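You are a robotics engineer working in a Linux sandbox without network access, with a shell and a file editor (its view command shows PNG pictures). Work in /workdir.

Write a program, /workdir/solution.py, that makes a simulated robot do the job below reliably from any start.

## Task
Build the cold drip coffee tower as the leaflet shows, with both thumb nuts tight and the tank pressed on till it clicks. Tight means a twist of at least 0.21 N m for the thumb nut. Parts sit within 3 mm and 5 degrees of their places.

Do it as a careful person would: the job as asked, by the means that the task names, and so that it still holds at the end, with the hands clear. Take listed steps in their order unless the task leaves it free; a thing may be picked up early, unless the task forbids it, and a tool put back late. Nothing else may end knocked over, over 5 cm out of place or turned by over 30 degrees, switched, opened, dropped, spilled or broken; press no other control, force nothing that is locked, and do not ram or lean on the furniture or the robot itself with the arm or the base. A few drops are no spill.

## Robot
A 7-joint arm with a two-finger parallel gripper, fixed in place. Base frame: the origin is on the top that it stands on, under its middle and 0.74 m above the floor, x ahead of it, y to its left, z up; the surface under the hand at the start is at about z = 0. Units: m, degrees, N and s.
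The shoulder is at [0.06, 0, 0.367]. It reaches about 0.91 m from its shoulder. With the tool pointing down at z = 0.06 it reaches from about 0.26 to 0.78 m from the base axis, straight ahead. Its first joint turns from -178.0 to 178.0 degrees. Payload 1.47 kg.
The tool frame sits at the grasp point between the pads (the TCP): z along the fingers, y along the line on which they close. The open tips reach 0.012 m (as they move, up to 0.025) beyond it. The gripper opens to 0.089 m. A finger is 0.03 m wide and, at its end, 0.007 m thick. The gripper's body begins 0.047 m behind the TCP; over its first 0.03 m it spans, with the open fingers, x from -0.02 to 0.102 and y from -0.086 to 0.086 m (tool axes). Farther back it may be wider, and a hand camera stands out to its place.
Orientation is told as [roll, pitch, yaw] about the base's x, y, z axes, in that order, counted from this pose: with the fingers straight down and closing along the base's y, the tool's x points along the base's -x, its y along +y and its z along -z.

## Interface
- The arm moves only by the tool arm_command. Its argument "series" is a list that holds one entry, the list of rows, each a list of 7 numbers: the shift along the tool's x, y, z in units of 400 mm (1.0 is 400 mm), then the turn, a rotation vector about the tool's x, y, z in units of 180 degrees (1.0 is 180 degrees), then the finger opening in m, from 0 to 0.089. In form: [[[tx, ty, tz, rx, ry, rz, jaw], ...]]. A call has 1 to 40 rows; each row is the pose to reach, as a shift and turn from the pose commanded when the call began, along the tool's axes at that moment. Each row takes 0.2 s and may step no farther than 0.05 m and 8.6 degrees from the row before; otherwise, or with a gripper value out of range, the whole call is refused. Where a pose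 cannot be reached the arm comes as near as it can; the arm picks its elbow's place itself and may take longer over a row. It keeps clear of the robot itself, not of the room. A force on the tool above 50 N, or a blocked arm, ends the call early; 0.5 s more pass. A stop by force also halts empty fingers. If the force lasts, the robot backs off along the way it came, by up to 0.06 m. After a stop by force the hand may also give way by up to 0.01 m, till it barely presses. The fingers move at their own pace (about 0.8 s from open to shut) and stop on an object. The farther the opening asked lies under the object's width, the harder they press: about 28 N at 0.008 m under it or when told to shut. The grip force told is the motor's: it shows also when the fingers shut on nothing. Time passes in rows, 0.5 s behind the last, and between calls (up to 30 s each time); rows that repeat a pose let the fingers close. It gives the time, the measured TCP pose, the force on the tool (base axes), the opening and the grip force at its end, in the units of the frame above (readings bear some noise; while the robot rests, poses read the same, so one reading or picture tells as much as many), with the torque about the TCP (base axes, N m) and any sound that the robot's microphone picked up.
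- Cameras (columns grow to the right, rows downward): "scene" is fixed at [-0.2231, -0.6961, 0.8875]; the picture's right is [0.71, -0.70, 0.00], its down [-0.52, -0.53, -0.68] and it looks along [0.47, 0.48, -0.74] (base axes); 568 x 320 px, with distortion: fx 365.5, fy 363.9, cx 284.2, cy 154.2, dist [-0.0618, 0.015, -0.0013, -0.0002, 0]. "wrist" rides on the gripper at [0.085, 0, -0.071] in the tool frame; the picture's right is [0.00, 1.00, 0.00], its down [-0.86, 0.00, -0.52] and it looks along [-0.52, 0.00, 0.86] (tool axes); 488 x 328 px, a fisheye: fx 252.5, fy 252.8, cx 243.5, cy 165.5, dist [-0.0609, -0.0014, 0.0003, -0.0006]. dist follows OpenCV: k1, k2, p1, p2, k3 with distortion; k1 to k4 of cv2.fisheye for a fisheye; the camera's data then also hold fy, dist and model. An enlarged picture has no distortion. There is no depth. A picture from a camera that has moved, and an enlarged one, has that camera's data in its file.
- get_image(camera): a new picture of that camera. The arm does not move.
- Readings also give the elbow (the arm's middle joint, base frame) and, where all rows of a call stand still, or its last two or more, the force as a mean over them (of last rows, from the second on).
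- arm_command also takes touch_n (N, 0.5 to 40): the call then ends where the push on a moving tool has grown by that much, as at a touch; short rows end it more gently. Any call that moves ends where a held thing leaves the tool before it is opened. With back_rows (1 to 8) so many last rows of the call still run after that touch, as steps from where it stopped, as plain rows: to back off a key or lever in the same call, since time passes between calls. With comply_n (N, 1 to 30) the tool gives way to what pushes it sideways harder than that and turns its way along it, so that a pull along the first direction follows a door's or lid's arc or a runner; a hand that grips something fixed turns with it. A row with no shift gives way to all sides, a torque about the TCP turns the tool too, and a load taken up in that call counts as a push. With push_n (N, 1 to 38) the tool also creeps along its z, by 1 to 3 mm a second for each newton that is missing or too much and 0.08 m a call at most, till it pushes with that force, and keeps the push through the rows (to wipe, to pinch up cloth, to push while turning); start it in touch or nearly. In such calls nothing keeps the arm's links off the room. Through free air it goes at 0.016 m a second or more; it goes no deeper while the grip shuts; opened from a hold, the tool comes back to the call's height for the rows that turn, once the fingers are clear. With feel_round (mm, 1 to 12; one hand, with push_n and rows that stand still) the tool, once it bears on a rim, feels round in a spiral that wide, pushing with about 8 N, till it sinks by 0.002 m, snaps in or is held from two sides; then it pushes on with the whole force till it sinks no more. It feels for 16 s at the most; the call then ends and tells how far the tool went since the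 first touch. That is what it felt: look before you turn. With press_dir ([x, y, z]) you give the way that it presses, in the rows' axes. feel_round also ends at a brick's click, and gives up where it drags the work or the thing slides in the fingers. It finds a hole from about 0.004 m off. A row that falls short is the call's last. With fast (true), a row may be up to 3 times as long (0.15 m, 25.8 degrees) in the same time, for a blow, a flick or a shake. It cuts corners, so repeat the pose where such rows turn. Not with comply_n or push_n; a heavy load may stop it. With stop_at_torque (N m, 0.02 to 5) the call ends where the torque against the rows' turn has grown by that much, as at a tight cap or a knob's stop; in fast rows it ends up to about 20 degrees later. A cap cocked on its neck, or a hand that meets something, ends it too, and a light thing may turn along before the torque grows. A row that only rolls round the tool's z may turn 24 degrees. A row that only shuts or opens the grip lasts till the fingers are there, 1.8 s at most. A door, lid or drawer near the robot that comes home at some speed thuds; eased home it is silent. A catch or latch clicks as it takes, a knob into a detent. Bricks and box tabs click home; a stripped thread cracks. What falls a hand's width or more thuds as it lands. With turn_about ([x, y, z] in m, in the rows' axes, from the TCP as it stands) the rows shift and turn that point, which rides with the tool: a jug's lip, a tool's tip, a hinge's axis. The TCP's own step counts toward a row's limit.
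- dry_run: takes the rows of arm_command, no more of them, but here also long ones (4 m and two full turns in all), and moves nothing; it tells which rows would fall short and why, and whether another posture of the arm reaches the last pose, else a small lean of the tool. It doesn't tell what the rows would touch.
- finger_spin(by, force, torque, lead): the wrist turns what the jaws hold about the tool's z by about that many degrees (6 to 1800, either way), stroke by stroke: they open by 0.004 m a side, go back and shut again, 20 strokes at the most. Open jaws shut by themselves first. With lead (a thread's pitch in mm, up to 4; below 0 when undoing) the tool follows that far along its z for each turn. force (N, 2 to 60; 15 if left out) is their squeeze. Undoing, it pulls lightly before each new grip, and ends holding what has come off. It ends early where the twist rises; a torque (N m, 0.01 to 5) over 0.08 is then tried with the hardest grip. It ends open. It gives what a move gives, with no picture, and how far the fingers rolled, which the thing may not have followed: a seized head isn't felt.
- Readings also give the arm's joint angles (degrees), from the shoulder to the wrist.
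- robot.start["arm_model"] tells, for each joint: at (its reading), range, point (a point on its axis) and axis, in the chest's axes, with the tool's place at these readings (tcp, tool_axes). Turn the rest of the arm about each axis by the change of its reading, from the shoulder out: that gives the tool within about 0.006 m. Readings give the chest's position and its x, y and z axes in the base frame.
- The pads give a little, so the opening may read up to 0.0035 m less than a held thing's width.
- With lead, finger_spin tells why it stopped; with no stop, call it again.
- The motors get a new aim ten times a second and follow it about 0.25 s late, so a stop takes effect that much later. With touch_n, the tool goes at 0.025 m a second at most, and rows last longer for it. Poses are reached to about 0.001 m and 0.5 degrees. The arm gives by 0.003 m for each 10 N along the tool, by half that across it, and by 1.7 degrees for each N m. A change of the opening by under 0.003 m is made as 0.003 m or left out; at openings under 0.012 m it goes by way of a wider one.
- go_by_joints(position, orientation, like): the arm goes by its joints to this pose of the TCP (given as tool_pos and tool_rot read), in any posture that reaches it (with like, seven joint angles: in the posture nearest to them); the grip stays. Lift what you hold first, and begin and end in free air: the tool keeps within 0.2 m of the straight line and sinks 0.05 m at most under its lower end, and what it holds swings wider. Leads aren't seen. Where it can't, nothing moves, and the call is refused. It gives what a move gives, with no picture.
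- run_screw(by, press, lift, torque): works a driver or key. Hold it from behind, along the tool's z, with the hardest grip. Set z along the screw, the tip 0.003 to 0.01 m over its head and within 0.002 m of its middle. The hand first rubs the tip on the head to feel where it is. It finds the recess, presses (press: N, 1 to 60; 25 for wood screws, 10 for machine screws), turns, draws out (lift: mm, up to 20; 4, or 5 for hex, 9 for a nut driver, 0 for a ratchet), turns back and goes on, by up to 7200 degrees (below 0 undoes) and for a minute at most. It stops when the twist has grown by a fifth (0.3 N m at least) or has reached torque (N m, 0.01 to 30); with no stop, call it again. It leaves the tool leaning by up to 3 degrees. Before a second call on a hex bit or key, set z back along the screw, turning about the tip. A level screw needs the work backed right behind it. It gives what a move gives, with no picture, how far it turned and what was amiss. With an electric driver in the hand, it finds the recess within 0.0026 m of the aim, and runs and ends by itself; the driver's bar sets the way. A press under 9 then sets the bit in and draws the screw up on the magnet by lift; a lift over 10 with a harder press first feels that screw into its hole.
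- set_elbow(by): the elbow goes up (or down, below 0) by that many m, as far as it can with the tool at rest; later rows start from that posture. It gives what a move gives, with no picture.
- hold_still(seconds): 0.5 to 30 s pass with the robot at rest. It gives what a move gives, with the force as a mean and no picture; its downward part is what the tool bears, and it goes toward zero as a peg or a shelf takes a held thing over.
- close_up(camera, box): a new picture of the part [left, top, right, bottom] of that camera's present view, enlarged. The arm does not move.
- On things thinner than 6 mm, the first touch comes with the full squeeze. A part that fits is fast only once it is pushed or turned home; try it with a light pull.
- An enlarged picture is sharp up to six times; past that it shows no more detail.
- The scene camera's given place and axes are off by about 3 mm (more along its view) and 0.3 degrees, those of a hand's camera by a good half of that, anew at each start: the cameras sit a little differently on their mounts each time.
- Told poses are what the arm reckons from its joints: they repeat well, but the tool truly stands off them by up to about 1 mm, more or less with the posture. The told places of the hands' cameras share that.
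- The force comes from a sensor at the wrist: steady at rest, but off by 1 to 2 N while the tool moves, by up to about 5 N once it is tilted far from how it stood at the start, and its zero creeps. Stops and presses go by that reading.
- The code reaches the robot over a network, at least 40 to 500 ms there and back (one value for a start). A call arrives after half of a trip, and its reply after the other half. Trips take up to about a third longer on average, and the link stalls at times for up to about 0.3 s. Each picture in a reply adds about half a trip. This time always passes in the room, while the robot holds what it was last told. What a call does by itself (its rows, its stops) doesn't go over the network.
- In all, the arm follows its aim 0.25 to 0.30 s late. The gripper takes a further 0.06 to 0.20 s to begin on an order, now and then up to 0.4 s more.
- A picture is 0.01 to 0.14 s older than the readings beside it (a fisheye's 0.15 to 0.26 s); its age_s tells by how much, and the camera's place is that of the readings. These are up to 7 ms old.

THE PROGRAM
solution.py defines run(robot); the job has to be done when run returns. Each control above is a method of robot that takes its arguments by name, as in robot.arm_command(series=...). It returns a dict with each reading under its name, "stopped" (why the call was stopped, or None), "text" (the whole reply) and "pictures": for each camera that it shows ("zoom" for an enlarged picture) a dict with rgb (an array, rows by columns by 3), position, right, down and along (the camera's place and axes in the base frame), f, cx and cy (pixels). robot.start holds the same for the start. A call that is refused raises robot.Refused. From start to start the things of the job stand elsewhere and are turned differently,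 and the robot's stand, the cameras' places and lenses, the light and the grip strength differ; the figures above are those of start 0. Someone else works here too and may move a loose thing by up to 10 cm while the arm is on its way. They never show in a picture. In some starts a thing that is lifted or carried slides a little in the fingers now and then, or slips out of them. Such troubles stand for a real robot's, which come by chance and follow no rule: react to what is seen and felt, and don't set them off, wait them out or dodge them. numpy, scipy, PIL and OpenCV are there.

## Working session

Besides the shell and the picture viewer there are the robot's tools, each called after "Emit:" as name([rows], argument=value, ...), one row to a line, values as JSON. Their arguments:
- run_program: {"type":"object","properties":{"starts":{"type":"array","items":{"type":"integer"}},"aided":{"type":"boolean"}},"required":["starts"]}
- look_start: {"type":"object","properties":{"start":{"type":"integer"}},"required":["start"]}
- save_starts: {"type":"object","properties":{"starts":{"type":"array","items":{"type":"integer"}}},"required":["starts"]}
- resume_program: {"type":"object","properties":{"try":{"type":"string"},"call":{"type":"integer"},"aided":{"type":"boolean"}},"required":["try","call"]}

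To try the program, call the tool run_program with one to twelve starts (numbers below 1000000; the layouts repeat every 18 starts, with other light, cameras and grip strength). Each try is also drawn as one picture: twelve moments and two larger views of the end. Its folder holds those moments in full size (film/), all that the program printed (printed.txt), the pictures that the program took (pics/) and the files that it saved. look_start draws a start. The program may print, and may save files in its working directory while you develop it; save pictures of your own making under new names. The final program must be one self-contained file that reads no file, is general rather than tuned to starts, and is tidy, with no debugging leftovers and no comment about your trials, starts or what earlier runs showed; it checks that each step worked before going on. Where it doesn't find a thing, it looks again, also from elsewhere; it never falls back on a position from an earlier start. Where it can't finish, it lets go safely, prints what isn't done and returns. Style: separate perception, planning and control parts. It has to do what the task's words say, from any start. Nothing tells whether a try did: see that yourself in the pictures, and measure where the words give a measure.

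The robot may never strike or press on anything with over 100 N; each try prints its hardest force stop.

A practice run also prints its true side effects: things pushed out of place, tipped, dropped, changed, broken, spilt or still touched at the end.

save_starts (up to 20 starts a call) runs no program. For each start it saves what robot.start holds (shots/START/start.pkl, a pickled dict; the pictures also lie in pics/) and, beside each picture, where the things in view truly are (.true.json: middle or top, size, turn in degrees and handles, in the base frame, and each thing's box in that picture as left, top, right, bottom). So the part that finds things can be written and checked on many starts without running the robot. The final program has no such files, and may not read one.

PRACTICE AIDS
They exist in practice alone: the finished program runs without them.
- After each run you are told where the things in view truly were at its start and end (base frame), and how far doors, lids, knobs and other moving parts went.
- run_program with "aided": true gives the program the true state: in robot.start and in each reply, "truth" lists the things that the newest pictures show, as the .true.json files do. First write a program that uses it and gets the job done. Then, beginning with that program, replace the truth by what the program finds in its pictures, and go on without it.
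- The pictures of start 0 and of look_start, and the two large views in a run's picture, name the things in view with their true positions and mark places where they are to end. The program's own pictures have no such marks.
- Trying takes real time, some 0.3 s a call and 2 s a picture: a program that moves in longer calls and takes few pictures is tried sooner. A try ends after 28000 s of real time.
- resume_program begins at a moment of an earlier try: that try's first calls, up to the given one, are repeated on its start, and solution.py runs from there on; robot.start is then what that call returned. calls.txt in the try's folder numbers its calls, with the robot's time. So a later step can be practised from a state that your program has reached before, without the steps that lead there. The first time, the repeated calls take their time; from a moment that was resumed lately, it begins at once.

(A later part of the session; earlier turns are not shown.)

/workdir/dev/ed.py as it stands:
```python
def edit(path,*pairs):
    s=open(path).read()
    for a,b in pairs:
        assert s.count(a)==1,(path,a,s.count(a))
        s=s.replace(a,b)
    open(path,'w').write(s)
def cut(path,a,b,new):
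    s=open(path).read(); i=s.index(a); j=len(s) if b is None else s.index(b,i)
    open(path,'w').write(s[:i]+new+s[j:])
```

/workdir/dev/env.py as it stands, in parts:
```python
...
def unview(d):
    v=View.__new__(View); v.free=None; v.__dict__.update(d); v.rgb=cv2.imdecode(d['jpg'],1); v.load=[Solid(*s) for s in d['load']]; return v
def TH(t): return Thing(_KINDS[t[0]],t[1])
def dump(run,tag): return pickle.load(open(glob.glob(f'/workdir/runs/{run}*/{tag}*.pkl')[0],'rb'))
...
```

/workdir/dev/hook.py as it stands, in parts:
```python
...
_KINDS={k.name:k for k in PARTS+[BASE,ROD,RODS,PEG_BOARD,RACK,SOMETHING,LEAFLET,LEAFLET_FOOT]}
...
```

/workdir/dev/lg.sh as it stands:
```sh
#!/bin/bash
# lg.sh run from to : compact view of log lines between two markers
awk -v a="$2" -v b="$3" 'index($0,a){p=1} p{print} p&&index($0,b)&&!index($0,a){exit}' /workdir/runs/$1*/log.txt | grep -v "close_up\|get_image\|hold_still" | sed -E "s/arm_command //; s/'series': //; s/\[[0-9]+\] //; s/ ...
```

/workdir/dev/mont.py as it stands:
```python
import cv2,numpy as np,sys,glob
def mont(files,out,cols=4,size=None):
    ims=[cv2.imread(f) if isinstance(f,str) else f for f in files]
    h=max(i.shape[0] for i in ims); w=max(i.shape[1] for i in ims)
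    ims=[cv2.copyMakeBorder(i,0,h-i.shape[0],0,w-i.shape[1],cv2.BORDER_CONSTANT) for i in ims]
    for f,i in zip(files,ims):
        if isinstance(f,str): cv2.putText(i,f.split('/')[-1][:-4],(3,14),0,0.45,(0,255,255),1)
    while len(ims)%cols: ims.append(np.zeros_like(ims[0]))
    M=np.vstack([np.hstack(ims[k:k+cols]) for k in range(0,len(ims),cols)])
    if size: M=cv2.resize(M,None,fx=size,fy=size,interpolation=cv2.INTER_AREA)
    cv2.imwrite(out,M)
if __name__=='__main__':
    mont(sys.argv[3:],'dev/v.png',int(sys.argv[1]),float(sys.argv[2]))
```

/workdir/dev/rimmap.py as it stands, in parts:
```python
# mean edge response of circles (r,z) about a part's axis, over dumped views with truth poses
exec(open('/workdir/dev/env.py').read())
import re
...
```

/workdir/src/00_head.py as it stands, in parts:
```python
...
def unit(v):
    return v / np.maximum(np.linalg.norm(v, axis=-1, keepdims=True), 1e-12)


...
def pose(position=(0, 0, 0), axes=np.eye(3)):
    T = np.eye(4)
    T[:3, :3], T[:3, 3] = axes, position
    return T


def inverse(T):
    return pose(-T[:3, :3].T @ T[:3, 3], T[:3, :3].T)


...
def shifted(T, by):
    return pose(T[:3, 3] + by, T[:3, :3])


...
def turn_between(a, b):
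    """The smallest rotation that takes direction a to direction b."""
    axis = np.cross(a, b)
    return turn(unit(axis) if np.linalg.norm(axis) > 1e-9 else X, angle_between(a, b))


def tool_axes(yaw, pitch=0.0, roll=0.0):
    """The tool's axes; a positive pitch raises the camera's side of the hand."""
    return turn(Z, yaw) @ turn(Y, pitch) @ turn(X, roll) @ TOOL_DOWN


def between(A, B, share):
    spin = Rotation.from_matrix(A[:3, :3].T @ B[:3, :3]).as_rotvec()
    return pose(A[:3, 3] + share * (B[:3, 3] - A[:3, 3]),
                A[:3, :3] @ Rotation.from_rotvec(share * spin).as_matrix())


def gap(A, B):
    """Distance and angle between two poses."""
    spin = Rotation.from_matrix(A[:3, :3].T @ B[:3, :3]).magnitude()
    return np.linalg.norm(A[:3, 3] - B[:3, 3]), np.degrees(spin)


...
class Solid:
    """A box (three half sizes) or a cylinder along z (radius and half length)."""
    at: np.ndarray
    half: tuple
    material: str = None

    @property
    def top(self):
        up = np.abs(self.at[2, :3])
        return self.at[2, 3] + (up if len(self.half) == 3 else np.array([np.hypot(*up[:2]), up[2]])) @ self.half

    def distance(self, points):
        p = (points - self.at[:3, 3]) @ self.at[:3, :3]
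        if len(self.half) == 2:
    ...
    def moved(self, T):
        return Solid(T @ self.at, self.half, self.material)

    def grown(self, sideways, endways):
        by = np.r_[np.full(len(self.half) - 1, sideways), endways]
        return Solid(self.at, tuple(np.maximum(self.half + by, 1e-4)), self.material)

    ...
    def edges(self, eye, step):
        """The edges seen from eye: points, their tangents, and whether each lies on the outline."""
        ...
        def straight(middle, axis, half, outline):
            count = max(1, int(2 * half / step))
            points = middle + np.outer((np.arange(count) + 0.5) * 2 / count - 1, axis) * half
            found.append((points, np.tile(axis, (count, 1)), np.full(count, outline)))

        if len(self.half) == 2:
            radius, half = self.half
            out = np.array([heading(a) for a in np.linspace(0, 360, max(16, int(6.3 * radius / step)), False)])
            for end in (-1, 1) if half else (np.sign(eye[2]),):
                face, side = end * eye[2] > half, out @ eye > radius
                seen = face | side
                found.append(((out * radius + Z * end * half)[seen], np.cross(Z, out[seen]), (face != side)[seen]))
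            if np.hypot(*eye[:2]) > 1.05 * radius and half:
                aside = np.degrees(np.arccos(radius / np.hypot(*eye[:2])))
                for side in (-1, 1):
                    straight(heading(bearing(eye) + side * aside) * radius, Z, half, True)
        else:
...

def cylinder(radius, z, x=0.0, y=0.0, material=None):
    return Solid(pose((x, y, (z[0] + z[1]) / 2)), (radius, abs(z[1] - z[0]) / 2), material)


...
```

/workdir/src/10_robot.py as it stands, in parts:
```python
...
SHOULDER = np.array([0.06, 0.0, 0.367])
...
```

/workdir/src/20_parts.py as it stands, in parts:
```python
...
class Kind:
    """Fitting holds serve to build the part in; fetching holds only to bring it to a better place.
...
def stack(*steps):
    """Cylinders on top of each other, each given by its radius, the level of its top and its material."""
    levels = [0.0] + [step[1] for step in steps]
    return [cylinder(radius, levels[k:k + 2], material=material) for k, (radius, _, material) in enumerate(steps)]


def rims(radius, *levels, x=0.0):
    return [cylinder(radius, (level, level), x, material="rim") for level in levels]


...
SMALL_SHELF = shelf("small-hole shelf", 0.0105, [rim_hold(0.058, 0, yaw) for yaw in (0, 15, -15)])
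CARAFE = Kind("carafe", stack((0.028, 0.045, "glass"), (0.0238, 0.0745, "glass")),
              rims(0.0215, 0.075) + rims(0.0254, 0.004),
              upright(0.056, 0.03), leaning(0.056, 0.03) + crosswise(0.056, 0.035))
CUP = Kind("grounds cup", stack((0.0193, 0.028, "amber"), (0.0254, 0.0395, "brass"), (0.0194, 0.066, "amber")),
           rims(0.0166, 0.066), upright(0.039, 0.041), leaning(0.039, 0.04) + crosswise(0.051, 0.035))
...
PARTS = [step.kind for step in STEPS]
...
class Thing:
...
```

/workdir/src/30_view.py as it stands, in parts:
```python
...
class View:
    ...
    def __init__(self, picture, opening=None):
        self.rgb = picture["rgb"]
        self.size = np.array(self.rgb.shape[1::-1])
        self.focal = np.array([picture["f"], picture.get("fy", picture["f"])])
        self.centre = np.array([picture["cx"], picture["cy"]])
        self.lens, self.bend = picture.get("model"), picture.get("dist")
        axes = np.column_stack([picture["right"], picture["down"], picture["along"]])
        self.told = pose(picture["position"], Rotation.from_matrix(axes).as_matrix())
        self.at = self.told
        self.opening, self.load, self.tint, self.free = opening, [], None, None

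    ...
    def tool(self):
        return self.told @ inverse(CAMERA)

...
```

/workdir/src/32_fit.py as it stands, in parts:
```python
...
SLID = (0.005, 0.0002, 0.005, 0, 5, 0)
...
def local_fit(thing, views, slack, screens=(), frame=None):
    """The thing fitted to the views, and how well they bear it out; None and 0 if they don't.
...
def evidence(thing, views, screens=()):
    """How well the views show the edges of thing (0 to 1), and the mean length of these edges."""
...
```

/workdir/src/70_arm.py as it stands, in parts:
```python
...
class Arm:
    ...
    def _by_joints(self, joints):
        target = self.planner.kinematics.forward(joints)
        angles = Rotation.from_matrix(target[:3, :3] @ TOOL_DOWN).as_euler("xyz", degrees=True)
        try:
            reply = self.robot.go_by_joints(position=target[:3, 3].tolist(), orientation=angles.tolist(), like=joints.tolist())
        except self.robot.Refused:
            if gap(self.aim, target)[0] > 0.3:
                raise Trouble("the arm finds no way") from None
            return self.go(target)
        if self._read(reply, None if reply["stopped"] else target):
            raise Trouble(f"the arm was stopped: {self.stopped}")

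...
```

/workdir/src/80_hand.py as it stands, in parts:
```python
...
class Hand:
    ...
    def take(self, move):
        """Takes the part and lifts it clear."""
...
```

View /workdir/dev/v.png

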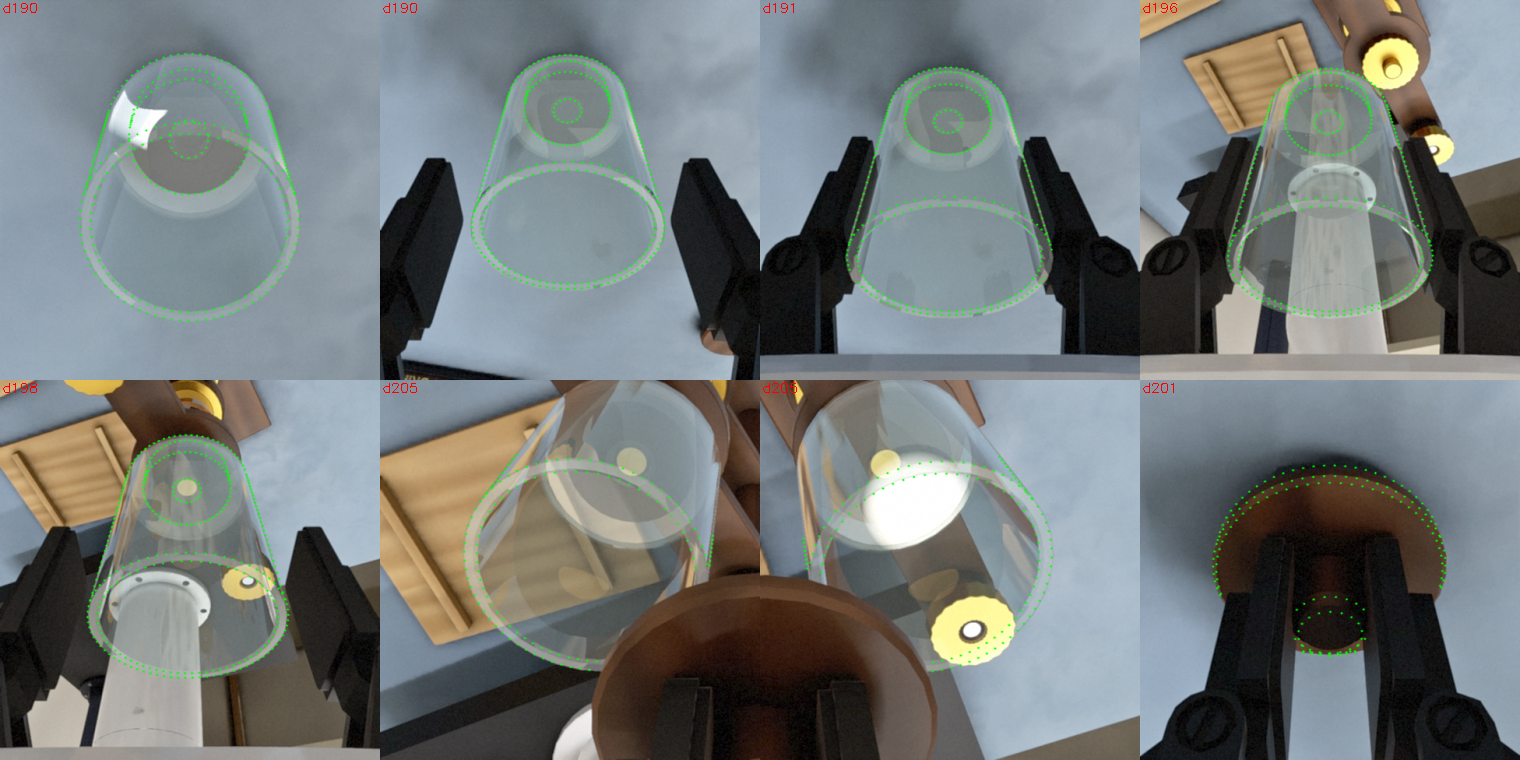

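```bash
cd /workdir; dev/lg.sh 017_start72 "=== STEP 4 " "=== STEP 5 " 190 | sed -E 's/len[0-9.]+ //; s/grounds cup//' | sed -n '2p;8,26p'; grep -n -B8 -A6 "thud" runs/017_start79/log.txt | grep -v "close_up" | cut -c1-230 | sed -E 's/\[[^]]*\] mean force.*\| heard/heard/'
```

```text
# move 0.1s  [305.4,-649.8,32.9] t0.0 y-0.0 hold 0 room 18.5 spot None
256 {'1 rows->[0,-0,22,0,0,0,57]','touch_n': 5} 450.1 [0.3059,-0.6492,0.0822] [-0.1,0,104.9] [0,0.3,-0.6] [-0.05,0,0] 0.0568 0.0 
# d068 _sight w1.33 ev0.95 d [0.6,0.3,0.1] 0.0deg  [306,-649.5,33] t0.0 y105.0  T[0.306,-0.65,0.033],0)]
259 {'6 rows->[-0.1,-0.1,17.8,0,-0,0,57]','touch_n': 5} 454.5 [0.3064,-0.6495,0.0644] [-0.1,0,104.9] [0.3,0.5,-0.8] [-0.07,0.05,0.02] 0.0568 0.0 
260 {'1 rows->[0,0,0,0,0,0,27]'} 456.0 [0.3062,-0.6497,0.0653] [0,0,104.9] [-0.2,0.2,0.4] [-0.05,0.03,0.02] 0.0384 27.7 mean force: [0.05,0.38,-0.18]
# d069 take w1.39 ev0.94 d [-0.1,0.2,0] 0.0deg  [306,-649.3,33.1] t0.0 y105.0  T[0.306,-0.65,0.033],0)]
# d070 take w1.39 ev0.94 d [0,0,-0] 0.0deg  [306,-649.3,33.1] t0.0 y105.0  T[0.306,-0.65,0.033],0)]
263 {'1 rows->[-0,0,-18,0,0,0,27]'} 459.2 [0.3064,-0.6489,0.0829] [-0.1,0,104.9] [0,0.3,-0.7] [-0.03,-0.02,0] 0.0376 17.3 
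264 {'1 rows->[-0,0,-22,0,0,0,27]'} 460.4 [0.3059,-0.6494,0.1047] [-0.1,0,104.9] [-0.1,0.7,-1.4] [-0.11,-0.02,0.02] 0.0376 28.2 
265 {'3 rows->[-0,0,-80,0,0,0,27]'} 462.1 [0.3065,-0.6496,0.1851] [-0.1,0,104.9] [0,0.6,-1] [-0.07,-0.02,-0.01] 0.0376 27.6 
# d071 check REJECT ev0.50 d [0,0,0] 0.0deg  [306.1,-648.9,152.5] t0.1 y105.0  T[0.309,-0.657,0.137],1)]
# d072 check w1.29 ev0.87 d [2.1,-7.5,-15.7] 0.5deg  [308.3,-656.4,136.7] t0.5 y105.0  T[0.309,-0.657,0.137],1)]
# in hand [7.5,-0,80.9] [0.007,-0.001,-1]
268 go_by_joints {} 467.7 [0.3837,-0.3881,0.3781] [4.3,0.5,129] [0.1,0.2,-1.4] [-0.03,0.02,0.02] 0.0376 27.8 
269 go_by_joints {} 469.7 [0.2809,-0.1331,0.3542] [-0.1,0.5,155.9] [-0.1,0.8,-1.4] [-0.11,-0.01,0.01] 0.0376 27.8 
270 {'1 rows->[0,40,-0,0,0,0,27]'} 470.8 [0.2648,-0.1697,0.3541] [-0.2,0.5,155.8] [-0.2,0.8,-1.6] [-0.12,-0.02,0.01] 0.0376 27.8 
273 {'2 rows->[-0,-80,0,0,0,0,27]'} 473.9 [0.2972,-0.0968,0.3543] [-0.1,0.4,155.9] [0,0.2,-1.5] [-0.04,-0.01,0.01] 0.0376 28.2 
# d073 _sight_seat w1.08 ev0.91 d [-0.6,-0.4,-0.1] 0.0deg wide-hole shelf [288,-136.3,132.4] t0.0 y6.1  T[0.289,-0.136,0.132],0)]
# d074 check w1.18 ev0.90 d [0.4,0.2,0.2] 0.0deg  [304.7,-99.6,306.6] t0.1 y156.0  T[0.305,-0.1,0.307],1)]
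# d075 check w1.18 ev0.89 d [0.3,0,0.3] 0.4deg  [304.6,-99.7,306.7] t0.4 y156.0  T[0.305,-0.1,0.307],1)]
860-632 [1829] arm_command {'series': '7 rows->[-0.1, -0.1, 18.3, 0.0, 0.0, -0.0, 48.0]', 'touch_n': 5} 1101.1 [0.6725, 0.1364, 0.038] [-0.1, 0.0, -165.0] [-0.4, 0.4, 0.1] [-0.05, -0.1, 0.0] 0.0475 0.1 [11.8, 54.6, 0.9, 84.6, -0.9
861-633 [1830] arm_command {'series': '1 rows->[0.0, 0.0, 0.0, 0.0, 0.0, 0.0, 18.0]'} 1102.4 [0.6723, 0.1365, 0.0377] [-0.1, -0.1, -165.0] [-0.4, 0.4, 0.1] [-0.01, -0.07, 0.01] 0.03 27.9 [11.8, 54.7, 0.9, 84.6, -0.9, 40.8, -2.0] m
862-634 [1831] hold_still {'seconds': 0.5} 1103.5 [0.6723, 0.1364, 0.0377] [-0.1, -0.1, -165.0] [-0.6, 0.3, 0.1] [-0.02, -0.11, 0.0] 0.03 27.8 [11.8, 54.7, 0.9, 84.6, -0.9, 40.8, -2.0] mean force: [-0.6, 0.33, 0.03]
864-# d158 take w1.44 ev0.99 len0.15 d [-0.3, 0.1, 0.0] 0.0deg thumb nut [672.0, 136.0, 16.9] t0.0 y-165.0  TRUE [('thumb nut', [0.672, 0.138, 0.018], 0)]
865-# d159 take w1.44 ev0.99 len0.15 d [0.0, -0.0, 0.1] 0.0deg thumb nut [672.0, 136.0, 16.9] t0.0 y-165.0  TRUE [('thumb nut', [0.672, 0.138, 0.018], 0)]
866-636 [1833] arm_command {'series': '1 rows->[0.0, 0.0, -18.0, 0.0, 0.0, 0.0, 18.0]'} 1104.8 [0.6719, 0.1362, 0.0561] [-0.1, -0.1, -165.0] [-0.5, 0.0, -0.3] [0.01, -0.12, 0.0] 0.03 27.9 [11.8, 52.3, 0.9, 85.6, -0.9, 42.2, -2.0] 
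867-637 [1834] arm_command {'series': '1 rows->[0.0, 0.0, -22.0, 0.0, 0.0, 0.0, 18.0]'} 1105.8 [0.6722, 0.1363, 0.0778] [-0.1, -0.1, -165.0] [-0.4, 0.1, -0.7] [0.0, -0.1, 0.0] 0.03 28.0 [11.7, 49.7, 1.0, 86.2, -0.9, 44.2, -2.0] 
868:638 [1835] arm_command {'series': '2 rows->[0.0, 0.0, -80.0, 0.0, 0.0, 0.0, 18.0]'} 1106.8 [0.6713, 0.1361, 0.1577] [-0.1, -0.1, -165.0] [-0.4, 0.2, -0.2] [-0.01, -0.09, 0.0] 0.0259 1.4 [11.6, 41.2, 1.2, 86.5, -0.8, 52.5, -2.0
869-639 [1835] hold_still {'seconds': 0.5} 1107.9 [0.6719, 0.1362, 0.1581] [-0.1, -0.1, -165.0] [-0.6, 0.2, 0.0] [-0.02, -0.12, 0.0] 0.0175 0.0 [11.6, 41.2, 1.2, 86.4, -0.8, 52.4, -2.0] mean force: [-0.46, 0.09, -0.03]
871-# !! check Trouble the thumb nut slipped out of the fingers
872-# RECOVER Trouble the thumb nut slipped out of the fingers
873-641 [1837] arm_command {'series': '1 rows->[0.0, 0.0, 0.0, 0.0, 0.0, 0.0, 40.0]'} 1109.4 [0.6719, 0.1362, 0.158] [-0.1, -0.1, -165.0] [-0.6, 0.0, 0.0] [0.01, -0.12, 0.0] 0.0396 0.0 [11.6, 41.2, 1.2, 86.4, -0.8, 52.4, -2.0] mea
874-642 [1837] arm_command {'series': '1 rows->[0.0, 0.0, 0.0, 0.0, 0.0, 0.0, 89.0]'} 1110.8 [0.6719, 0.1362, 0.158] [-0.1, -0.1, -165.0] [-0.5, 0.0, 0.0] [0.01, -0.11, 0.0] 0.0888 0.1 [11.6, 41.3, 1.2, 86.4, -0.8, 52.4, -2.0] mea
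```

```bash
cd /workdir
cat > /tmp/e.py <<'E'
import sys; sys.path.insert(0,'/workdir/dev')
from ed import *
edit('src/00_head.py',
('''    """A box (three half sizes) or a cylinder along z (radius and half length)."""
    at: np.ndarray
    half: tuple
    material: str = None
''','''    """A box (three half sizes) or a cylinder along z (radius and half length), whose sharp ends show as edges."""
    at: np.ndarray
    half: tuple
    material: str = None
    sharp: tuple = (-1, 1)
'''),
('return Solid(T @ self.at, self.half, self.material)','return replace(self, at=T @ self.at)'),
('return Solid(self.at, tuple(np.maximum(self.half + by, 1e-4)), self.material)','return replace(self, half=tuple(np.maximum(self.half + by, 1e-4)))'),
('for end in (-1, 1) if half else','for end in self.sharp if half else'),
('''def cylinder(radius, z, x=0.0, y=0.0, material=None):
    return Solid(pose((x, y, (z[0] + z[1]) / 2)), (radius, abs(z[1] - z[0]) / 2), material)''',
'''def cylinder(radius, z, x=0.0, y=0.0, material=None, sharp=(-1, 1)):
    return Solid(pose((x, y, (z[0] + z[1]) / 2)), (radius, abs(z[1] - z[0]) / 2), material, sharp)'''))
edit('src/20_parts.py',
('''CARAFE = Kind("carafe", stack((0.028, 0.045, "glass"), (0.0238, 0.0745, "glass")),
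              rims(0.0215, 0.075) + rims(0.0254, 0.004),
''','''CARAFE = Kind("carafe", [cylinder(0.0262, (0, 0.0026), material="glass", sharp=()),
                         cylinder(0.0279, (0.0026, 0.045), material="glass", sharp=(-1,)),
                         cylinder(0.0232, (0.045, 0.0741), material="glass", sharp=(1,))],
              rims(0.0216, 0.0749) + rims(0.0256, 0.0036),
'''))
E
python3 /tmp/e.py
cat > dev/slide_test.py <<'E'
# in-hand check on dumped views: margins with the true (unmoved) prior, and with faked slides
exec(open('/workdir/dev/rimmap.py').read().split("if __name__")[0])
def job(name):
    rng=np.random.default_rng(0); out=[]; fake=[]; ref=None
    for f in sorted(glob.glob('/workdir/runs/017*/log.txt')):
        run=f.split('/')[3]; prev=None
        for l in open(f):
            m=re.match(r'# (d\d+) (\w+) (w\S+|REJECT).* d (\[.*?\]) [\d.]+deg ([a-z -]+) (\[.*?\]) t',l)
            if not m: prev=None; continue
            tag,who,w,d,nm,p=m.groups(); first=prev!=who; prev=who
            if nm!=name or not first or who not in('take','check'): continue
            D=dump(run,tag); v=unview(D['views'][0]); tool=D['tool']
            if who=='take':
                g=local_fit(TH(D['fit']),[v],(0.001,0.001,0,0,0,0))[0] or TH(D['fit']); ref=inverse(tool)@g.at; ev0=evidence(g,[v])[0]; continue
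            part=Thing(_KINDS[name],tool@ref); sight=pose(part.middle,turn_between(Z,unit(part.middle-v.eye)))
            def both(part):
                held,firm=local_fit(part,[v],(0.0008,0.0008,0,0,0,0),frame=sight); slid,loose=local_fit(part,[v],SLID,frame=tool); return held,firm,slid,loose
            held,firm,slid,loose=both(part)
            out.append((loose-firm,firm,ev0,evidence(part,[v])[0],1000*gap((held or part).at,part.at)[0],1000*gap((slid or part).at,part.at)[0]))
            if len(out)%2: continue
            r=rng.uniform(0.003,0.016); a=rng.uniform(-50,50); off=tool[:3,:3]@np.array([np.sin(np.radians(a)),0,np.cos(np.radians(a))])*r
            held,firm,slid,loose=both(Thing(part.kind,shifted(part.at,-off)))
            fake.append((r*1000,loose-firm,1000*np.linalg.norm((slid.middle-part.middle)[:2]) if slid else 99,1000*np.linalg.norm((held.middle-part.middle)[:2]) if held else 99))
    A=np.array(out); F=np.array(fake); np.set_printoptions(precision=2)
    print(name,len(A),'top margins',np.sort(A[:,0])[-4:],'min firm %.2f'%np.sort(A[:,1])[0],'ev take %.2f..%.2f'%(A[:,2].min(),np.median(A[:,2])),'ev %.2f..%.2f'%(A[:,3].min(),np.median(A[:,3])),'held moves',np.sort(A[:,4])[-3:],
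      '\n    fake: undetected(<.18)',[tuple(np.round(x,1).tolist()) for x in F[F[:,1]<0.18][:,[0,3]]],'detected errs',np.sort(F[F[:,1]>=0.18][:,2])[-4:],len(F),flush=True)
if __name__=='__main__':
    from multiprocessing import Pool
    with Pool(2) as p: p.map(job,sys.argv[1:] or [k.name for k in dict.fromkeys(PARTS)],1)
E
export OMP_NUM_THREADS=1 OPENBLAS_NUM_THREADS=1; time python3 dev/slide_test.py
```

```text
carafe 16 top margins [0.09 0.13 0.13 0.15] min firm 0.81 ev take 0.66..0.76 ev 0.67..0.76 held moves [0.86 1.03 1.04] 
    fake: undetected(<.18) [(3.5, 2.8), (12.5, 7.5)] detected errs [0.2  0.6  1.83 5.8 ] 8
long sleeve 41 top margins [0.11 0.14 0.15 0.23] min firm 1.11 ev take 0.86..0.99 ev 0.73..0.95 held moves [0.74 0.79 0.91] 
    fake: undetected(<.18) [(13.6, 1.2), (16.0, 0.9)] detected errs [2.33 2.79 3.68 3.71] 20
wide-hole shelf 14 top margins [0.01 0.01 0.03 0.11] min firm 0.00 ev take 0.40..0.79 ev 0.39..0.80 held moves [0.31 0.86 1.05] 
    fake: undetected(<.18) [(10.9, 99.0), (13.6, 99.0), (14.1, 99.0)] detected errs [0.07 0.08 0.15 0.21] 7
grounds cup 14 top margins [0.08 0.08 0.91 1.29] min firm 0.00 ev take 0.91..0.94 ev 0.50..0.86 held moves [0.11 0.12 0.12] 
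    fake: undetected(<.18) [(3.5, 1.6)] detected errs [ 0.4   0.41  0.82 15.43] 7
stem filter 14 top margins [0.03 0.03 0.04 0.04] min firm 1.22 ev take 0.90..0.93 ev 0.87..0.89 held moves [0.47 0.57 0.66] 
    fake: undetected(<.18) [(3.5, 1.9)] detected errs [0.45 0.55 0.86 1.49] 7
small-hole shelf 13 top margins [0.02 0.02 0.04 0.26] min firm 1.03 ev take 0.89..0.95 ev 0.74..0.92 held moves [0.18 0.33 0.41] 
    fake: undetected(<.18) [] detected errs [0.15 0.17 0.25 0.44] 6
short sleeve 26 top margins [0.03 0.04 0.04 0.04] min firm 1.12 ev take 0.93..0.98 ev 0.93..0.98 held moves [0.37 0.45 0.51] 
    fake: undetected(<.18) [(3.5, 2.4), (14.2, 0.2), (3.4, 1.5), (11.7, 3.2)] detected errs [1.49 1.81 2.11 5.35] 13
collar 22 top margins [0.04 0.07 0.09 0.09] min firm 0.98 ev take 0.96..0.99 ev 0.84..0.99 held moves [0.56 1.07 1.85] 
    fake: undetected(<.18) [(3.5, 2.0), (13.6, 10.9), (3.4, 2.0)] detected errs [0.88 1.09 3.24 7.37] 11
drip valve 10 top margins [0.01 0.02 0.02 0.12] min firm 1.30 ev take 0.96..0.96 ev 0.71..0.96 held moves [0.22 0.24 1.13] 
    fake: undetected(<.18) [(3.5, 2.5)] detected errs [0.1  0.27 0.28 2.52] 5
thumb nut 26 top margins [0.01 0.01 0.01 0.02] min firm 1.37 ev take 0.97..0.99 ev 0.66..1.00 held moves [0.09 0.18 1.95] 
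    fake: undetected(<.18) [(3.5, 3.1), (3.4, 2.4)] detected errs [0.74 0.79 1.35 2.31] 13
tank 20 top margins [0.04 0.05 0.09 0.24] min firm 0.65 ev take 0.67..0.80 ev 0.56..0.77 held moves [0.58 0.79 0.9 ] 
    fake: undetected(<.18) [(10.9, 4.9), (12.5, 6.9), (14.2, 11.2)] detected errs [0.33 0.55 0.69 1.05] 10
lid 25 top margins [0.04 0.04 0.18 1.32] min firm 0.00 ev take 0.78..0.89 ev 0.64..0.87 held moves [0.16 0.18 0.5 ] 
    fake: undetected(<.18) [(6.9, 1.6)] detected errs [0.2  0.39 0.45 1.24] 12
real	0m36.896s
user	1m9.419s
sys	0m1.433s
```

```bash
cd /workdir; for r in 72 85; do grep -A9 -m1 "'push_n': 12" runs/017_start$r/log.txt | grep -v close_up | sed -E "s/'press_dir': \[[^]]*\]//; s/\[[^]]*\] mean force/mf/; s/arm_command//; s/'series'://" | cut -c1-300; done; grep -h "stopped" runs/01[4-7]_*/log.txt | sed -E 's/.*\| (stopped[^|]*).*/\1/; s/.*\] (stopped.*)/\1/; s/row [0-9]+/row N/; s/[0-9.]+ N/X N/' | sort | uniq -c | cut -c1-330
```

```text
780 [2732]  { '10 rows->[0.0, 0.0, 0.0, 0.0, 0.0, 0.0, 44.0]', 'push_n': 12, } 1698.9 [0.2886, -0.1361, 0.2945] [0.1, 0.0, 156.3] [-3.8, 1.5, 11.5] [0.06, 0.08, 0.01] 0.056 28.2 mf: [-3.71, 1.29, 10.73]
781 [2748]  { '10 rows->[0.0, 0.0, 0.0, 0.0, 0.0, 0.0, 44.0]', 'push_n': 24, } 1701.8 [0.29, -0.1368, 0.2889] [0.0, 0.4, 156.3] [-4.6, 3.5, 20.1] [0.13, 0.04, -0.01] 0.056 28.4 mf: [-5.18, 3.49, 20.26] | heard: snap
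782 [2757]  { '1 rows->[0.0, 0.0, 0.0, 0.0, 0.0, 0.0, 74.0]'} 1704.2 [0.2896, -0.1365, 0.2884] [0.0, 0.4, 156.3] [0.0, 0.1, -0.5] [0.01, 0.01, 0.0] 0.074 0.0 mf: [-0.17, 0.15, -0.43]
783 [2758]  { '1 rows->[0.2, 0.0, -25.0, 0.0, 0.0, 0.0, 74.0]'} 1705.2 [0.2881, -0.1354, 0.3028] [-0.2, 0.1, 156.3] [-0.8, 0.0, -0.6] [0.02, -0.11, -0.01] 0.0744 0.1 [-17.2, -42.4, -12.2, 155.9, -8.7, 66.1, 1.0] 
784 [2759] hold_still {'seconds': 0.5} 1706.6 [0.288, -0.1354, 0.3025] [-0.2, 0.0, 156.3] [-0.6, 0.1, -0.5] [0.01, -0.08, -0.01] 0.0744 0.0 mf: [-0.62, 0.14, -0.5]
# d198 _verify w0.83 ev0.75 len0.77 d [0.9, 0.1, -0.2] 0.0deg tank [289.1, -135.8, 273.1] t0.0 y6.3 
786 [2761]  { '1 rows->[0.2, 0.0, -30.9, 0.0, 0.0, 0.0, 74.0]'} 1708.5 [0.2878, -0.1353, 0.3341] [-0.2, 0.1, 156.3] [-0.6, 0.2, -0.4] [0.01, -0.07, -0.01] 0.0744 0.2 [-17.0, -43.7, -11.4, 151.4, -8.0, 71.8, 0.9] 
# === STEP 15 lid call 786
# move 0.0s lid [105.1, -379.5, 14.1] t0.0 y0.0 hold 0 room 60.0 spot None
808 [3065]  { '10 rows->[0.0, 0.0, 0.0, 0.0, 0.0, 0.0, 44.0]', 'push_n': 12, } 1596.5 [0.2575, -0.0658, 0.2939] [0.0, -0.1, 166.6] [-1.5, 1.4, 11.4] [0.04, 0.17, 0.0] 0.0545 27.8 mf: [-1.51, 1.47, 10.47]
809 [3079]  { '10 rows->[0.0, 0.0, 0.0, 0.0, 0.0, 0.0, 44.0]', 'push_n': 24, } 1599.2 [0.2581, -0.0662, 0.2924] [-0.5, 0.4, 166.5] [-3.2, 5.1, 23.5] [0.2, 0.06, -0.01] 0.0545 28.0 mf: [-3.26, 4.27, 21.74] | heard: snap
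810 [3087]  { '1 rows->[0.0, 0.0, 0.0, 0.0, 0.0, 0.0, 74.0]'} 1601.4 [0.2577, -0.066, 0.2926] [-0.5, 0.4, 166.5] [0.5, -0.2, 0.9] [0.02, 0.09, -0.01] 0.0737 0.0 mf: [0.49, -0.12, 1.01]
811 [3088]  { '1 rows->[0.2, -0.2, -25.0, 0.0, 0.0, 0.0, 74.0]'} 1602.2 [0.257, -0.0653, 0.3064] [0.0, -0.3, 166.5] [0.2, 0.0, 0.7] [-0.01, 0.05, 0.0] 0.0737 0.1 [18.5, -65.3, -28.6, 161.0, -25.9, 82.5, 23.0] 
812 [3089] hold_still {'seconds': 0.5} 1603.3 [0.2569, -0.0653, 0.3066] [0.0, -0.4, 166.5] [0.4, -0.1, 0.4] [0.01, 0.07, -0.01] 0.0737 0.1 mf: [0.37, -0.08, 0.4]
# d193 _verify w0.82 ev0.77 len0.77 d [0.2, 0.5, -0.6] 0.0deg tank [257.3, -64.5, 271.7] t0.0 y76.8 
814 [3091]  { '1 rows->[0.2, -0.2, -26.4, 0.0, 0.0, 0.0, 74.0]'} 1604.7 [0.2567, -0.0658, 0.3331] [0.0, -0.3, 166.5] [0.3, -0.4, 0.8] [0.06, 0.06, -0.02] 0.0737 0.1 [19.2, -65.0, -26.2, 156.9, -23.6, 86.2, 22.7] 
# === STEP 15 lid call 814
# move 0.1s lid [392.7, -273.5, 14.3] t0.0 y-0.0 hold 0 room 60.0 spot None
     12 # !! travel Trouble the arm was stopped: the force on the tool passed its limit at X N (the readings are from after the stop); the commanded pose is now the measured one
      1 # !! travel Trouble the arm was stopped: the held thing left the tool; the commanded pose is now the measured one
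      1 # RECOVER Trouble the arm was stopped: stopped in row N: the held thing left the tool; the commanded pose is now the measured one
      1 # RECOVER Trouble the arm was stopped: the held thing left the tool; the commanded pose is now the measured one
     30 stopped in row N: it sank and bears again, or is held from two sides; the commanded pose is now the measured one
      1 stopped in row N: the arm was blocked (arm near the robot's body); the commanded pose is now the measured one
    165 stopped in row N: the force on the tool changed by as much as was asked; the commanded pose now lies on the row's line, as far along as the tool got
      1 stopped in row N: the held thing left the tool; the commanded pose is now the measured one
     12 stopped: the force on the tool passed its limit at X N (the readings are from after the stop); the commanded pose is now the measured one
      1 stopped: the held thing left the tool; the commanded pose is now the measured one
     17 stopped: the jaws are shut, and hold nothing
     11 stopped: the twist at the wrist rose to the torque asked for
```

```bash
cd /workdir; grep -n "held thing left" runs/01[4-7]_*/log.txt | grep -v "RECOVER\|!!" | cut -c1-60; for r in runs/01[4-7]_*; do grep -H "RECOVER" $r/log.txt | sed -E 's/runs.//; s/.log.txt:# RECOVER//' | cut -c1-130| uniq -c; done; grep -B7 -m1 "held thing left" runs/016_start28/log.txt runs/017_start79/log.txt runs/016_start30/log.txt -h | grep -v close_up | cut -c1-220
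```

```text
runs/017_start73/log.txt:1096:802 [2654] go_by_joints {'posi
runs/017_start79/log.txt:1169:871 [2667] arm_command {'serie
      1 015_start23 Astray the long sleeve is not where it was
      3 015_start23 Trouble the long sleeve does not go onto its seat
      1 015_start23 TowerShifted the base is not where it was
      1 016_start23 Trouble the wide-hole shelf does not go onto its seat
      8 016_start23 Trouble there is no place to set the wide-hole shelf down
      1 016_start28 Astray the hand met something on its way to the tank
      1 016_start28 Trouble the tank does not click
      1 016_start28 Trouble the tank stands aside from where it was expected
      1 016_start28 Astray the tank is not where it was
      2 016_start28 Trouble the tank is not to be found
      1 016_start28 Trouble the tank stands aside from where it was expected
      1 016_start30 Trouble the wide-hole shelf does not go onto its seat
      8 016_start30 Trouble there is no place to set the wide-hole shelf down
      1 017_start73 Astray the grounds cup is not where it was
      1 017_start73 Trouble the arm was stopped: the held thing left the tool; the commanded pose is now the measured one
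      1 017_start73 Astray the lid is not where it was
      1 017_start73 Astray the lid is not on its seat
      6 017_start73 TowerShifted the tank is not where it was
      9 017_start74 Trouble the hand cannot get at the short sleeve
      1 017_start75 Astray the long sleeve is not on its seat
      1 017_start75 Astray the thumb nut is not on its seat
      1 017_start79 Trouble the thumb nut slipped out of the fingers
      1 017_start79 Trouble the thumb nut does not get tight
      1 017_start79 Trouble the arm was stopped: stopped in row 3: the held thing left the tool; the commanded pose is now the measured on
      9 017_start83 Trouble the hand cannot bring the carafe to its place
      1 017_start85 Astray the thumb nut is not on its seat
      1 017_start85 Astray the hand met something on its way to the lid
      1 017_start85 Astray the lid is not on its seat
      7 017_start85 Trouble the lid is not to be found
      1 017_start87 Astray the fingers did not close on the collar
      7 017_start87 Trouble the hand cannot get at the collar
      1 017_start89 Trouble the long sleeve does not go onto its seat
      9 017_start89 Trouble the hand cannot bring the carafe to its place
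866 [2661] arm_command {'series': '1 rows->[0.0, 0.0, 0.0, 0.0, 0.0, 0.0, 6.0]'} 1564.9 [0.1868, -0.2627, 0.0385] [0.1, 0.0, 120.0] [-0.4, 0.0, -0.1] [0.01, -0.09, 0.01] 0.0175 27.8 [-63.8, 18.3, -0.3, 162.3, 0.2, -0.6, 
867 [2662] hold_still {'seconds': 0.5} 1566.0 [0.1868, -0.2627, 0.0385] [0.1, 0.0, 120.0] [-0.2, -0.2, -0.1] [0.04, -0.07, 0.01] 0.0175 28.0 [-63.8, 18.3, -0.3, 162.3, 0.2, -0.6, -4.3] mean force: [-0.33, -0.15, -0.06]
# d203 take w1.34 ev0.87 len0.39 d [-0.1, 0.3, 0.2] 0.0deg lid [186.5, -262.1, 15.7] t0.0 y120.0  TRUE [('tank lid', [0.188, -0.263, 0.015], 0)]
# d204 take w1.34 ev0.88 len0.39 d [0.1, -0.1, 0.3] 0.0deg lid [186.6, -262.3, 16.0] t0.0 y120.0  TRUE [('tank lid', [0.188, -0.263, 0.015], 0)]
869 [2664] arm_command {'series': '1 rows->[0.0, 0.0, -18.0, 0.0, 0.0, 0.0, 6.0]'} 1567.2 [0.1866, -0.2622, 0.0563] [0.1, 0.0, 120.0] [-0.4, -0.1, -0.4] [0.04, -0.11, 0.01] 0.0175 27.5 [-63.6, 13.1, -0.4, 163.5, 0.2, 3.4
870 [2666] arm_command {'series': '1 rows->[0.0, 0.0, -22.0, 0.0, 0.0, 0.0, 6.0]'} 1568.2 [0.1867, -0.2625, 0.0785] [0.1, 0.0, 120.0] [-0.8, 0.1, -0.1] [-0.01, -0.14, 0.01] 0.0175 27.9 [-63.4, 6.7, -0.8, 164.5, 0.1, 8.8,
871 [2667] arm_command {'series': '3 rows->[29.9, 2.1, -80.0, 0.0, 0.0, 0.0, 6.0]'} 1569.3 [0.1993, -0.2888, 0.1589] [0.0, 0.0, 120.0] [-0.8, 0.3, 0.0] [0.0, -0.13, 0.0] 0.0053 0.0 [-62.7, -8.8, -1.6, 159.0, -0.5, 29.8, 
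```

```bash
cd /workdir; cat > /tmp/f.py <<'E'
exec(open('/workdir/dev/env.py').read())
import re,collections
S=collections.defaultdict(list)
for f in sorted(glob.glob('/workdir/runs/017*/log.txt')):
    aim=None
    for l in open(f):
        if l.startswith('#'): continue
        m=re.match(r'\d+ \[\d+\] (\w+) (\{.*?\}) [\d.]+ (\[.*?\]) (\[.*?\])',l)
        if not m: continue
        name,k,p,r=m.groups(); k=eval(k); p=np.array(eval(p)); r=eval(r); at=pose(p,tool_axes(*r[::-1])); kind=None
        if name=='go_by_joints': aim=None if 'stopped' in l else pose(p*0+k['position'],tool_axes(*k['orientation'][::-1])); base=None; kind='joints'
        elif name=='arm_command' and aim is not None and 'push_n' not in k:
            n,row=k['series'].split(' rows->'); row=np.array(eval(row)); n=int(n)
            new=aim@pose(row[:3]/1000,Rotation.from_rotvec(row[3:6],degrees=True).as_matrix()); d=(new-aim)[:3,3]*1000
            if 'stopped' in l:
                if 'lies on' not in l: aim=None; continue
                w=d/1000; new=between(aim,new,np.clip((p-aim[:3,3])@w/(w@w),0,1))
            aim=new
            kind='still' if np.linalg.norm(d)<0.01 else 'side' if abs(d[2])<np.hypot(*d[:2]) else ('up' if d[2]>0 else 'down')+(' slow' if abs(d[2])/n<4 else ' fast')+(' touch' if 'stopped' in l else '')
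        elif name=='hold_still' and aim is not None: kind='rest after '+last.replace('rest after ','')
        else: aim=None
        if aim is not None and kind:
            e=(p-aim[:3,3])*1000; u=unit((p-SHOULDER)*(1,1,0))
            if np.abs(e).max()<3: S[kind].append((e@u,e@np.cross(Z,u),e[2]))
        last=kind or ''
np.set_printoptions(precision=2)
for k,v in sorted(S.items()):
    if len(v)>20: print('%-28s'%k,len(v),np.mean(v,0),np.std(v,0))
E
python3 /tmp/f.py
```

```text
down fast                    414 [-0.07  0.04  0.05] [0.44 0.46 0.41]
down slow                    202 [0.1  0.07 0.29] [0.42 0.44 0.74]
down slow touch              88 [ 0.17  0.14 -0.  ] [0.47 0.44 0.  ]
joints                       1198 [-0.03  0.02  0.11] [0.53 0.65 0.46]
rest after down fast         117 [-0.15  0.    0.17] [0.42 0.44 0.4 ]
rest after joints            686 [-0.02 -0.12  0.29] [0.51 0.62 0.4 ]
rest after side              229 [-0.06  0.01 -0.06] [0.47 0.46 0.45]
rest after still             122 [0.11 0.03 0.22] [0.39 0.44 0.43]
rest after up fast           189 [-0.08  0.05 -0.03] [0.41 0.46 0.4 ]
side                         349 [-0.04 -0.03 -0.06] [0.49 0.52 0.49]
still                        305 [0.06 0.06 0.21] [0.44 0.48 0.64]
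up fast                      507 [-0.27  0.06  0.02] [0.49 0.45 0.49]
```

```bash
cd /workdir; for r in 72 85; do dev/lg.sh 017_start$r "=== STEP 5 " "=== STEP 6 " 170 | grep -B5 -A3 "^# insert"; done;  dev/lg.sh 017_start75 "=== STEP 7 " "=== STEP 8 " 170 | grep -B5 -A1 "^# insert"; dev/lg.sh 017_start75 "=== STEP 10 " "=== STEP 11 " 170 | grep -B6 -A1 "^# insert"
```

```text
314 {'2 rows->[-0.3,40.6,0.3,0,-0,-0,2]'} 540.1 [0.2879,-0.1368,0.3621] [-0.2,0,156.1] [-0.3,0.4,-0.9] [-0.05,-0.05,0.01] 0.014 27.9 
315 {'3 rows->[0,0,91.6,0,0,0,2]','touch_n': 4} 544.6 [0.2881,-0.1358,0.2708] [-0.2,-0.1,156.1] [-0.6,0.3,-1.2] [-0.04,-0.08,0.01] 0.014 28.0 
316 {'8 rows->[0,0,11,0,0,0,2]','touch_n': 4} 547.1 [0.2881,-0.1364,0.2599] [-0.2,0,156.1] [-0.2,0.4,-1.1] [-0.05,-0.03,0.01] 0.014 28.0 
317 {'2 rows->[0,0,49,0,0,0,2]','touch_n': 10} 549.9 [0.2882,-0.1361,0.2108] [-0.2,0,156.1] [0.2,0.1,-1] [-0.01,0.03,0.02] 0.014 27.9 
318 {'9 rows->[0,0,12,0,0,0,2]','touch_n': 10} 552.6 [0.2897,-0.137,0.2023] [-0.1,0.1,156.1] [-0.6,1,5.6] [-0.05,0.11,0] 0.014 27.8 
# insert True [1.5,-0.6,-0.4]
319 {'1 rows->[0,0,0,0,0,0,32]'} 554.5 [0.2897,-0.1371,0.2024] [-0.2,0,156.1] [0.1,0.4,-0.8] [-0.06,0.02,0] 0.0316 0.2 mean force: [0.14,0.35,-0.86]
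320 {'1 rows->[-0,-0,-25,0,0,0,32]'} 555.5 [0.2884,-0.1361,0.2234] [-0.1,0,156.1] [0.2,0.3,-0.9] [-0.05,0.01,0] 0.0316 0.1 
# d086 _verify w1.34 ev0.97 len0.12 d [-0.2,0.1,-1.3] 0.0deg stem filter [288.3,-136.3,149.8] t0.0 y6.1  T[0.29,-0.137,0.151],0)]
318 {'2 rows->[-1.3,40.7,0.7,0,-0,-0,2]'} 467.4 [0.2579,-0.0656,0.3623] [-0.2,0,138.2] [-0.4,-0.5,0.3] [0.06,-0.06,0] 0.0139 27.7 
319 {'3 rows->[0.3,0.4,92.5,0,0,0,2]','touch_n': 4} 471.8 [0.2571,-0.0654,0.2695] [-0.2,0,138.2] [-0.1,-0.3,0.4] [0.03,-0.01,0.01] 0.0139 27.9 
320 {'8 rows->[0,0.1,11,0,0,0,2]','touch_n': 4} 474.1 [0.258,-0.0659,0.2583] [-0.1,0,138.2] [-0.1,-0.4,0.3] [0.05,-0.01,0] 0.0139 28.2 
321 {'2 rows->[0.2,0.2,49,0,0,0,2]','touch_n': 10} 476.7 [0.2575,-0.0662,0.2091] [-0.2,0,138.2] [0.4,0,0.3] [0.04,-0.04,0] 0.0139 28.2 
322 {'9 rows->[0,0.1,12,0,0,0,2]','touch_n': 10} 479.6 [0.2583,-0.0663,0.2016] [-0.2,0,138.3] [-0.3,-0.1,1.2] [0.04,-0.02,0] 0.0139 28.0 stopped in row 9: TOUCH
# insert True [0.8,-0.5,0.3]
323 {'1 rows->[0,0,0,0,0,0,32]'} 480.9 [0.2573,-0.0659,0.2016] [-0.2,0,138.3] [-0.2,-0.2,0.4] [0.04,-0.03,-0.01] 0.0317 0.1 mean force: [-0.22,-0.2,0.52]
324 {'1 rows->[-0.1,-0.1,-25,0,0,0,32]'} 481.8 [0.2571,-0.0657,0.2272] [-0.2,0.1,138.2] [-0.1,-0.1,0.3] [0,-0.02,-0.01] 0.0317 0.0 
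# d080 _verify w1.37 ev0.98 len0.11 d [-0.1,0.2,0.2] 0.0deg stem filter [257.3,-65.3,149.8] t0.0 y78.3  T[0.258,-0.066,0.151],0)]
409 {'1 rows->[0,-0,24.8,0,0,0,9]','touch_n': 4} 598.3 [0.292,-0.0429,0.3264] [0,0,-174.2] [0,0,-0.2] [0.01,0.01,0.02] 0.0196 25.5 
410 {'8 rows->[0,-0,11,0,0,0,9]','touch_n': 4} 600.6 [0.292,-0.0427,0.3182] [-0.1,-0.1,-174.2] [-0.9,0.2,0.1] [0.02,-0.03,0.02] 0.0196 25.5 stopped in row 8: TOUCH
411 {'6 rows->[0,0,0,0,0,0,9]','push_n': 8,'press_dir': [0,-0.001,1],'feel_round': 3} 609.7 [0.2911,-0.0415,0.2385] [0,1,-174.2] [-0.3,0.2,0.3] [0.03,0.01,0.02] 0.0196 25
412 {'1 rows->[-0.3,0,16.2,0,0,0,9]','touch_n': 10} 611.0 [0.2906,-0.0415,0.222] [0,1,-174.2] [-0.2,0,-0.1] [0.01,-0.03,0.02] 0.0196 26.1 
413 {'9 rows->[-0.2,0,12,0,0,0,9]','touch_n': 10} 613.5 [0.2907,-0.0413,0.2123] [0,1,-174.2] [-3.6,0.2,6] [0.07,-0.04,0.02] 0.0196 25.7 
# insert True [-1.2,1.4,-2]
414 {'1 rows->[0,0,0,0,0,0,28]'} 615.0 [0.2906,-0.0413,0.2122] [0,1,-174.2] [-0.4,-0.1,0.2] [0.02,-0.06,0.01] 0.0288 0.1 mean force: [-0.48,-0.19,0.3]
# d133 check w1.17 ev0.99 len0.12 d [0.3,0,0.2] 1.7deg collar [286.8,-3.4,277.6] t1.7 y-174.3  T[0.287,-0.003,0.279],0)]
# in hand [-0.3,-0.6,27.1] [-0.002,-0.002,-1]
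524 {'1 rows->[0.6,39.9,-0.4,-0,-0,-0.1,12]'} 747.0 [0.2914,-0.0432,0.3004] [-0.2,0,-174.4] [-0.5,0,0.1] [0.01,-0.06,0.01] 0.0239 27.4 
525 {'1 rows->[0.1,0,24.8,0,0,0,12]','touch_n': 4} 748.6 [0.2915,-0.0422,0.2754] [-0.1,-0.1,-174.4] [-0.4,0,0.2] [0,-0.06,0.02] 0.0239 27.6 
526 {'8 rows->[0,0,11,0,0,0,12]','touch_n': 4} 750.9 [0.2914,-0.0421,0.2678] [-0.1,-0.1,-174.4] [-0.7,0.3,0.3] [0.02,-0.06,0.02] 0.0239 28.4 stopped in row 8: TOUCH
527 {'6 rows->[0,0,0,0,0,0,12]','push_n': 8,'press_dir': [0.002,0.002,1],'feel_round': 3} 754.6 [0.2905,-0.0421,0.2475] [0,-0.1,-174.5] [-0.1,0.2,0.5] [-0.03,-0.01,0.02] 
# insert True [-0.8,0.1,-1.1]
528 {'1 rows->[0,0,0,0,0,0,31]'} 755.7 [0.2904,-0.042,0.2475] [0,0,-174.4] [-0.2,0.2,0.1] [-0.02,-0.03,0.02] 0.0308 0.1 mean force: [-0.23,0.12,0.24]
```

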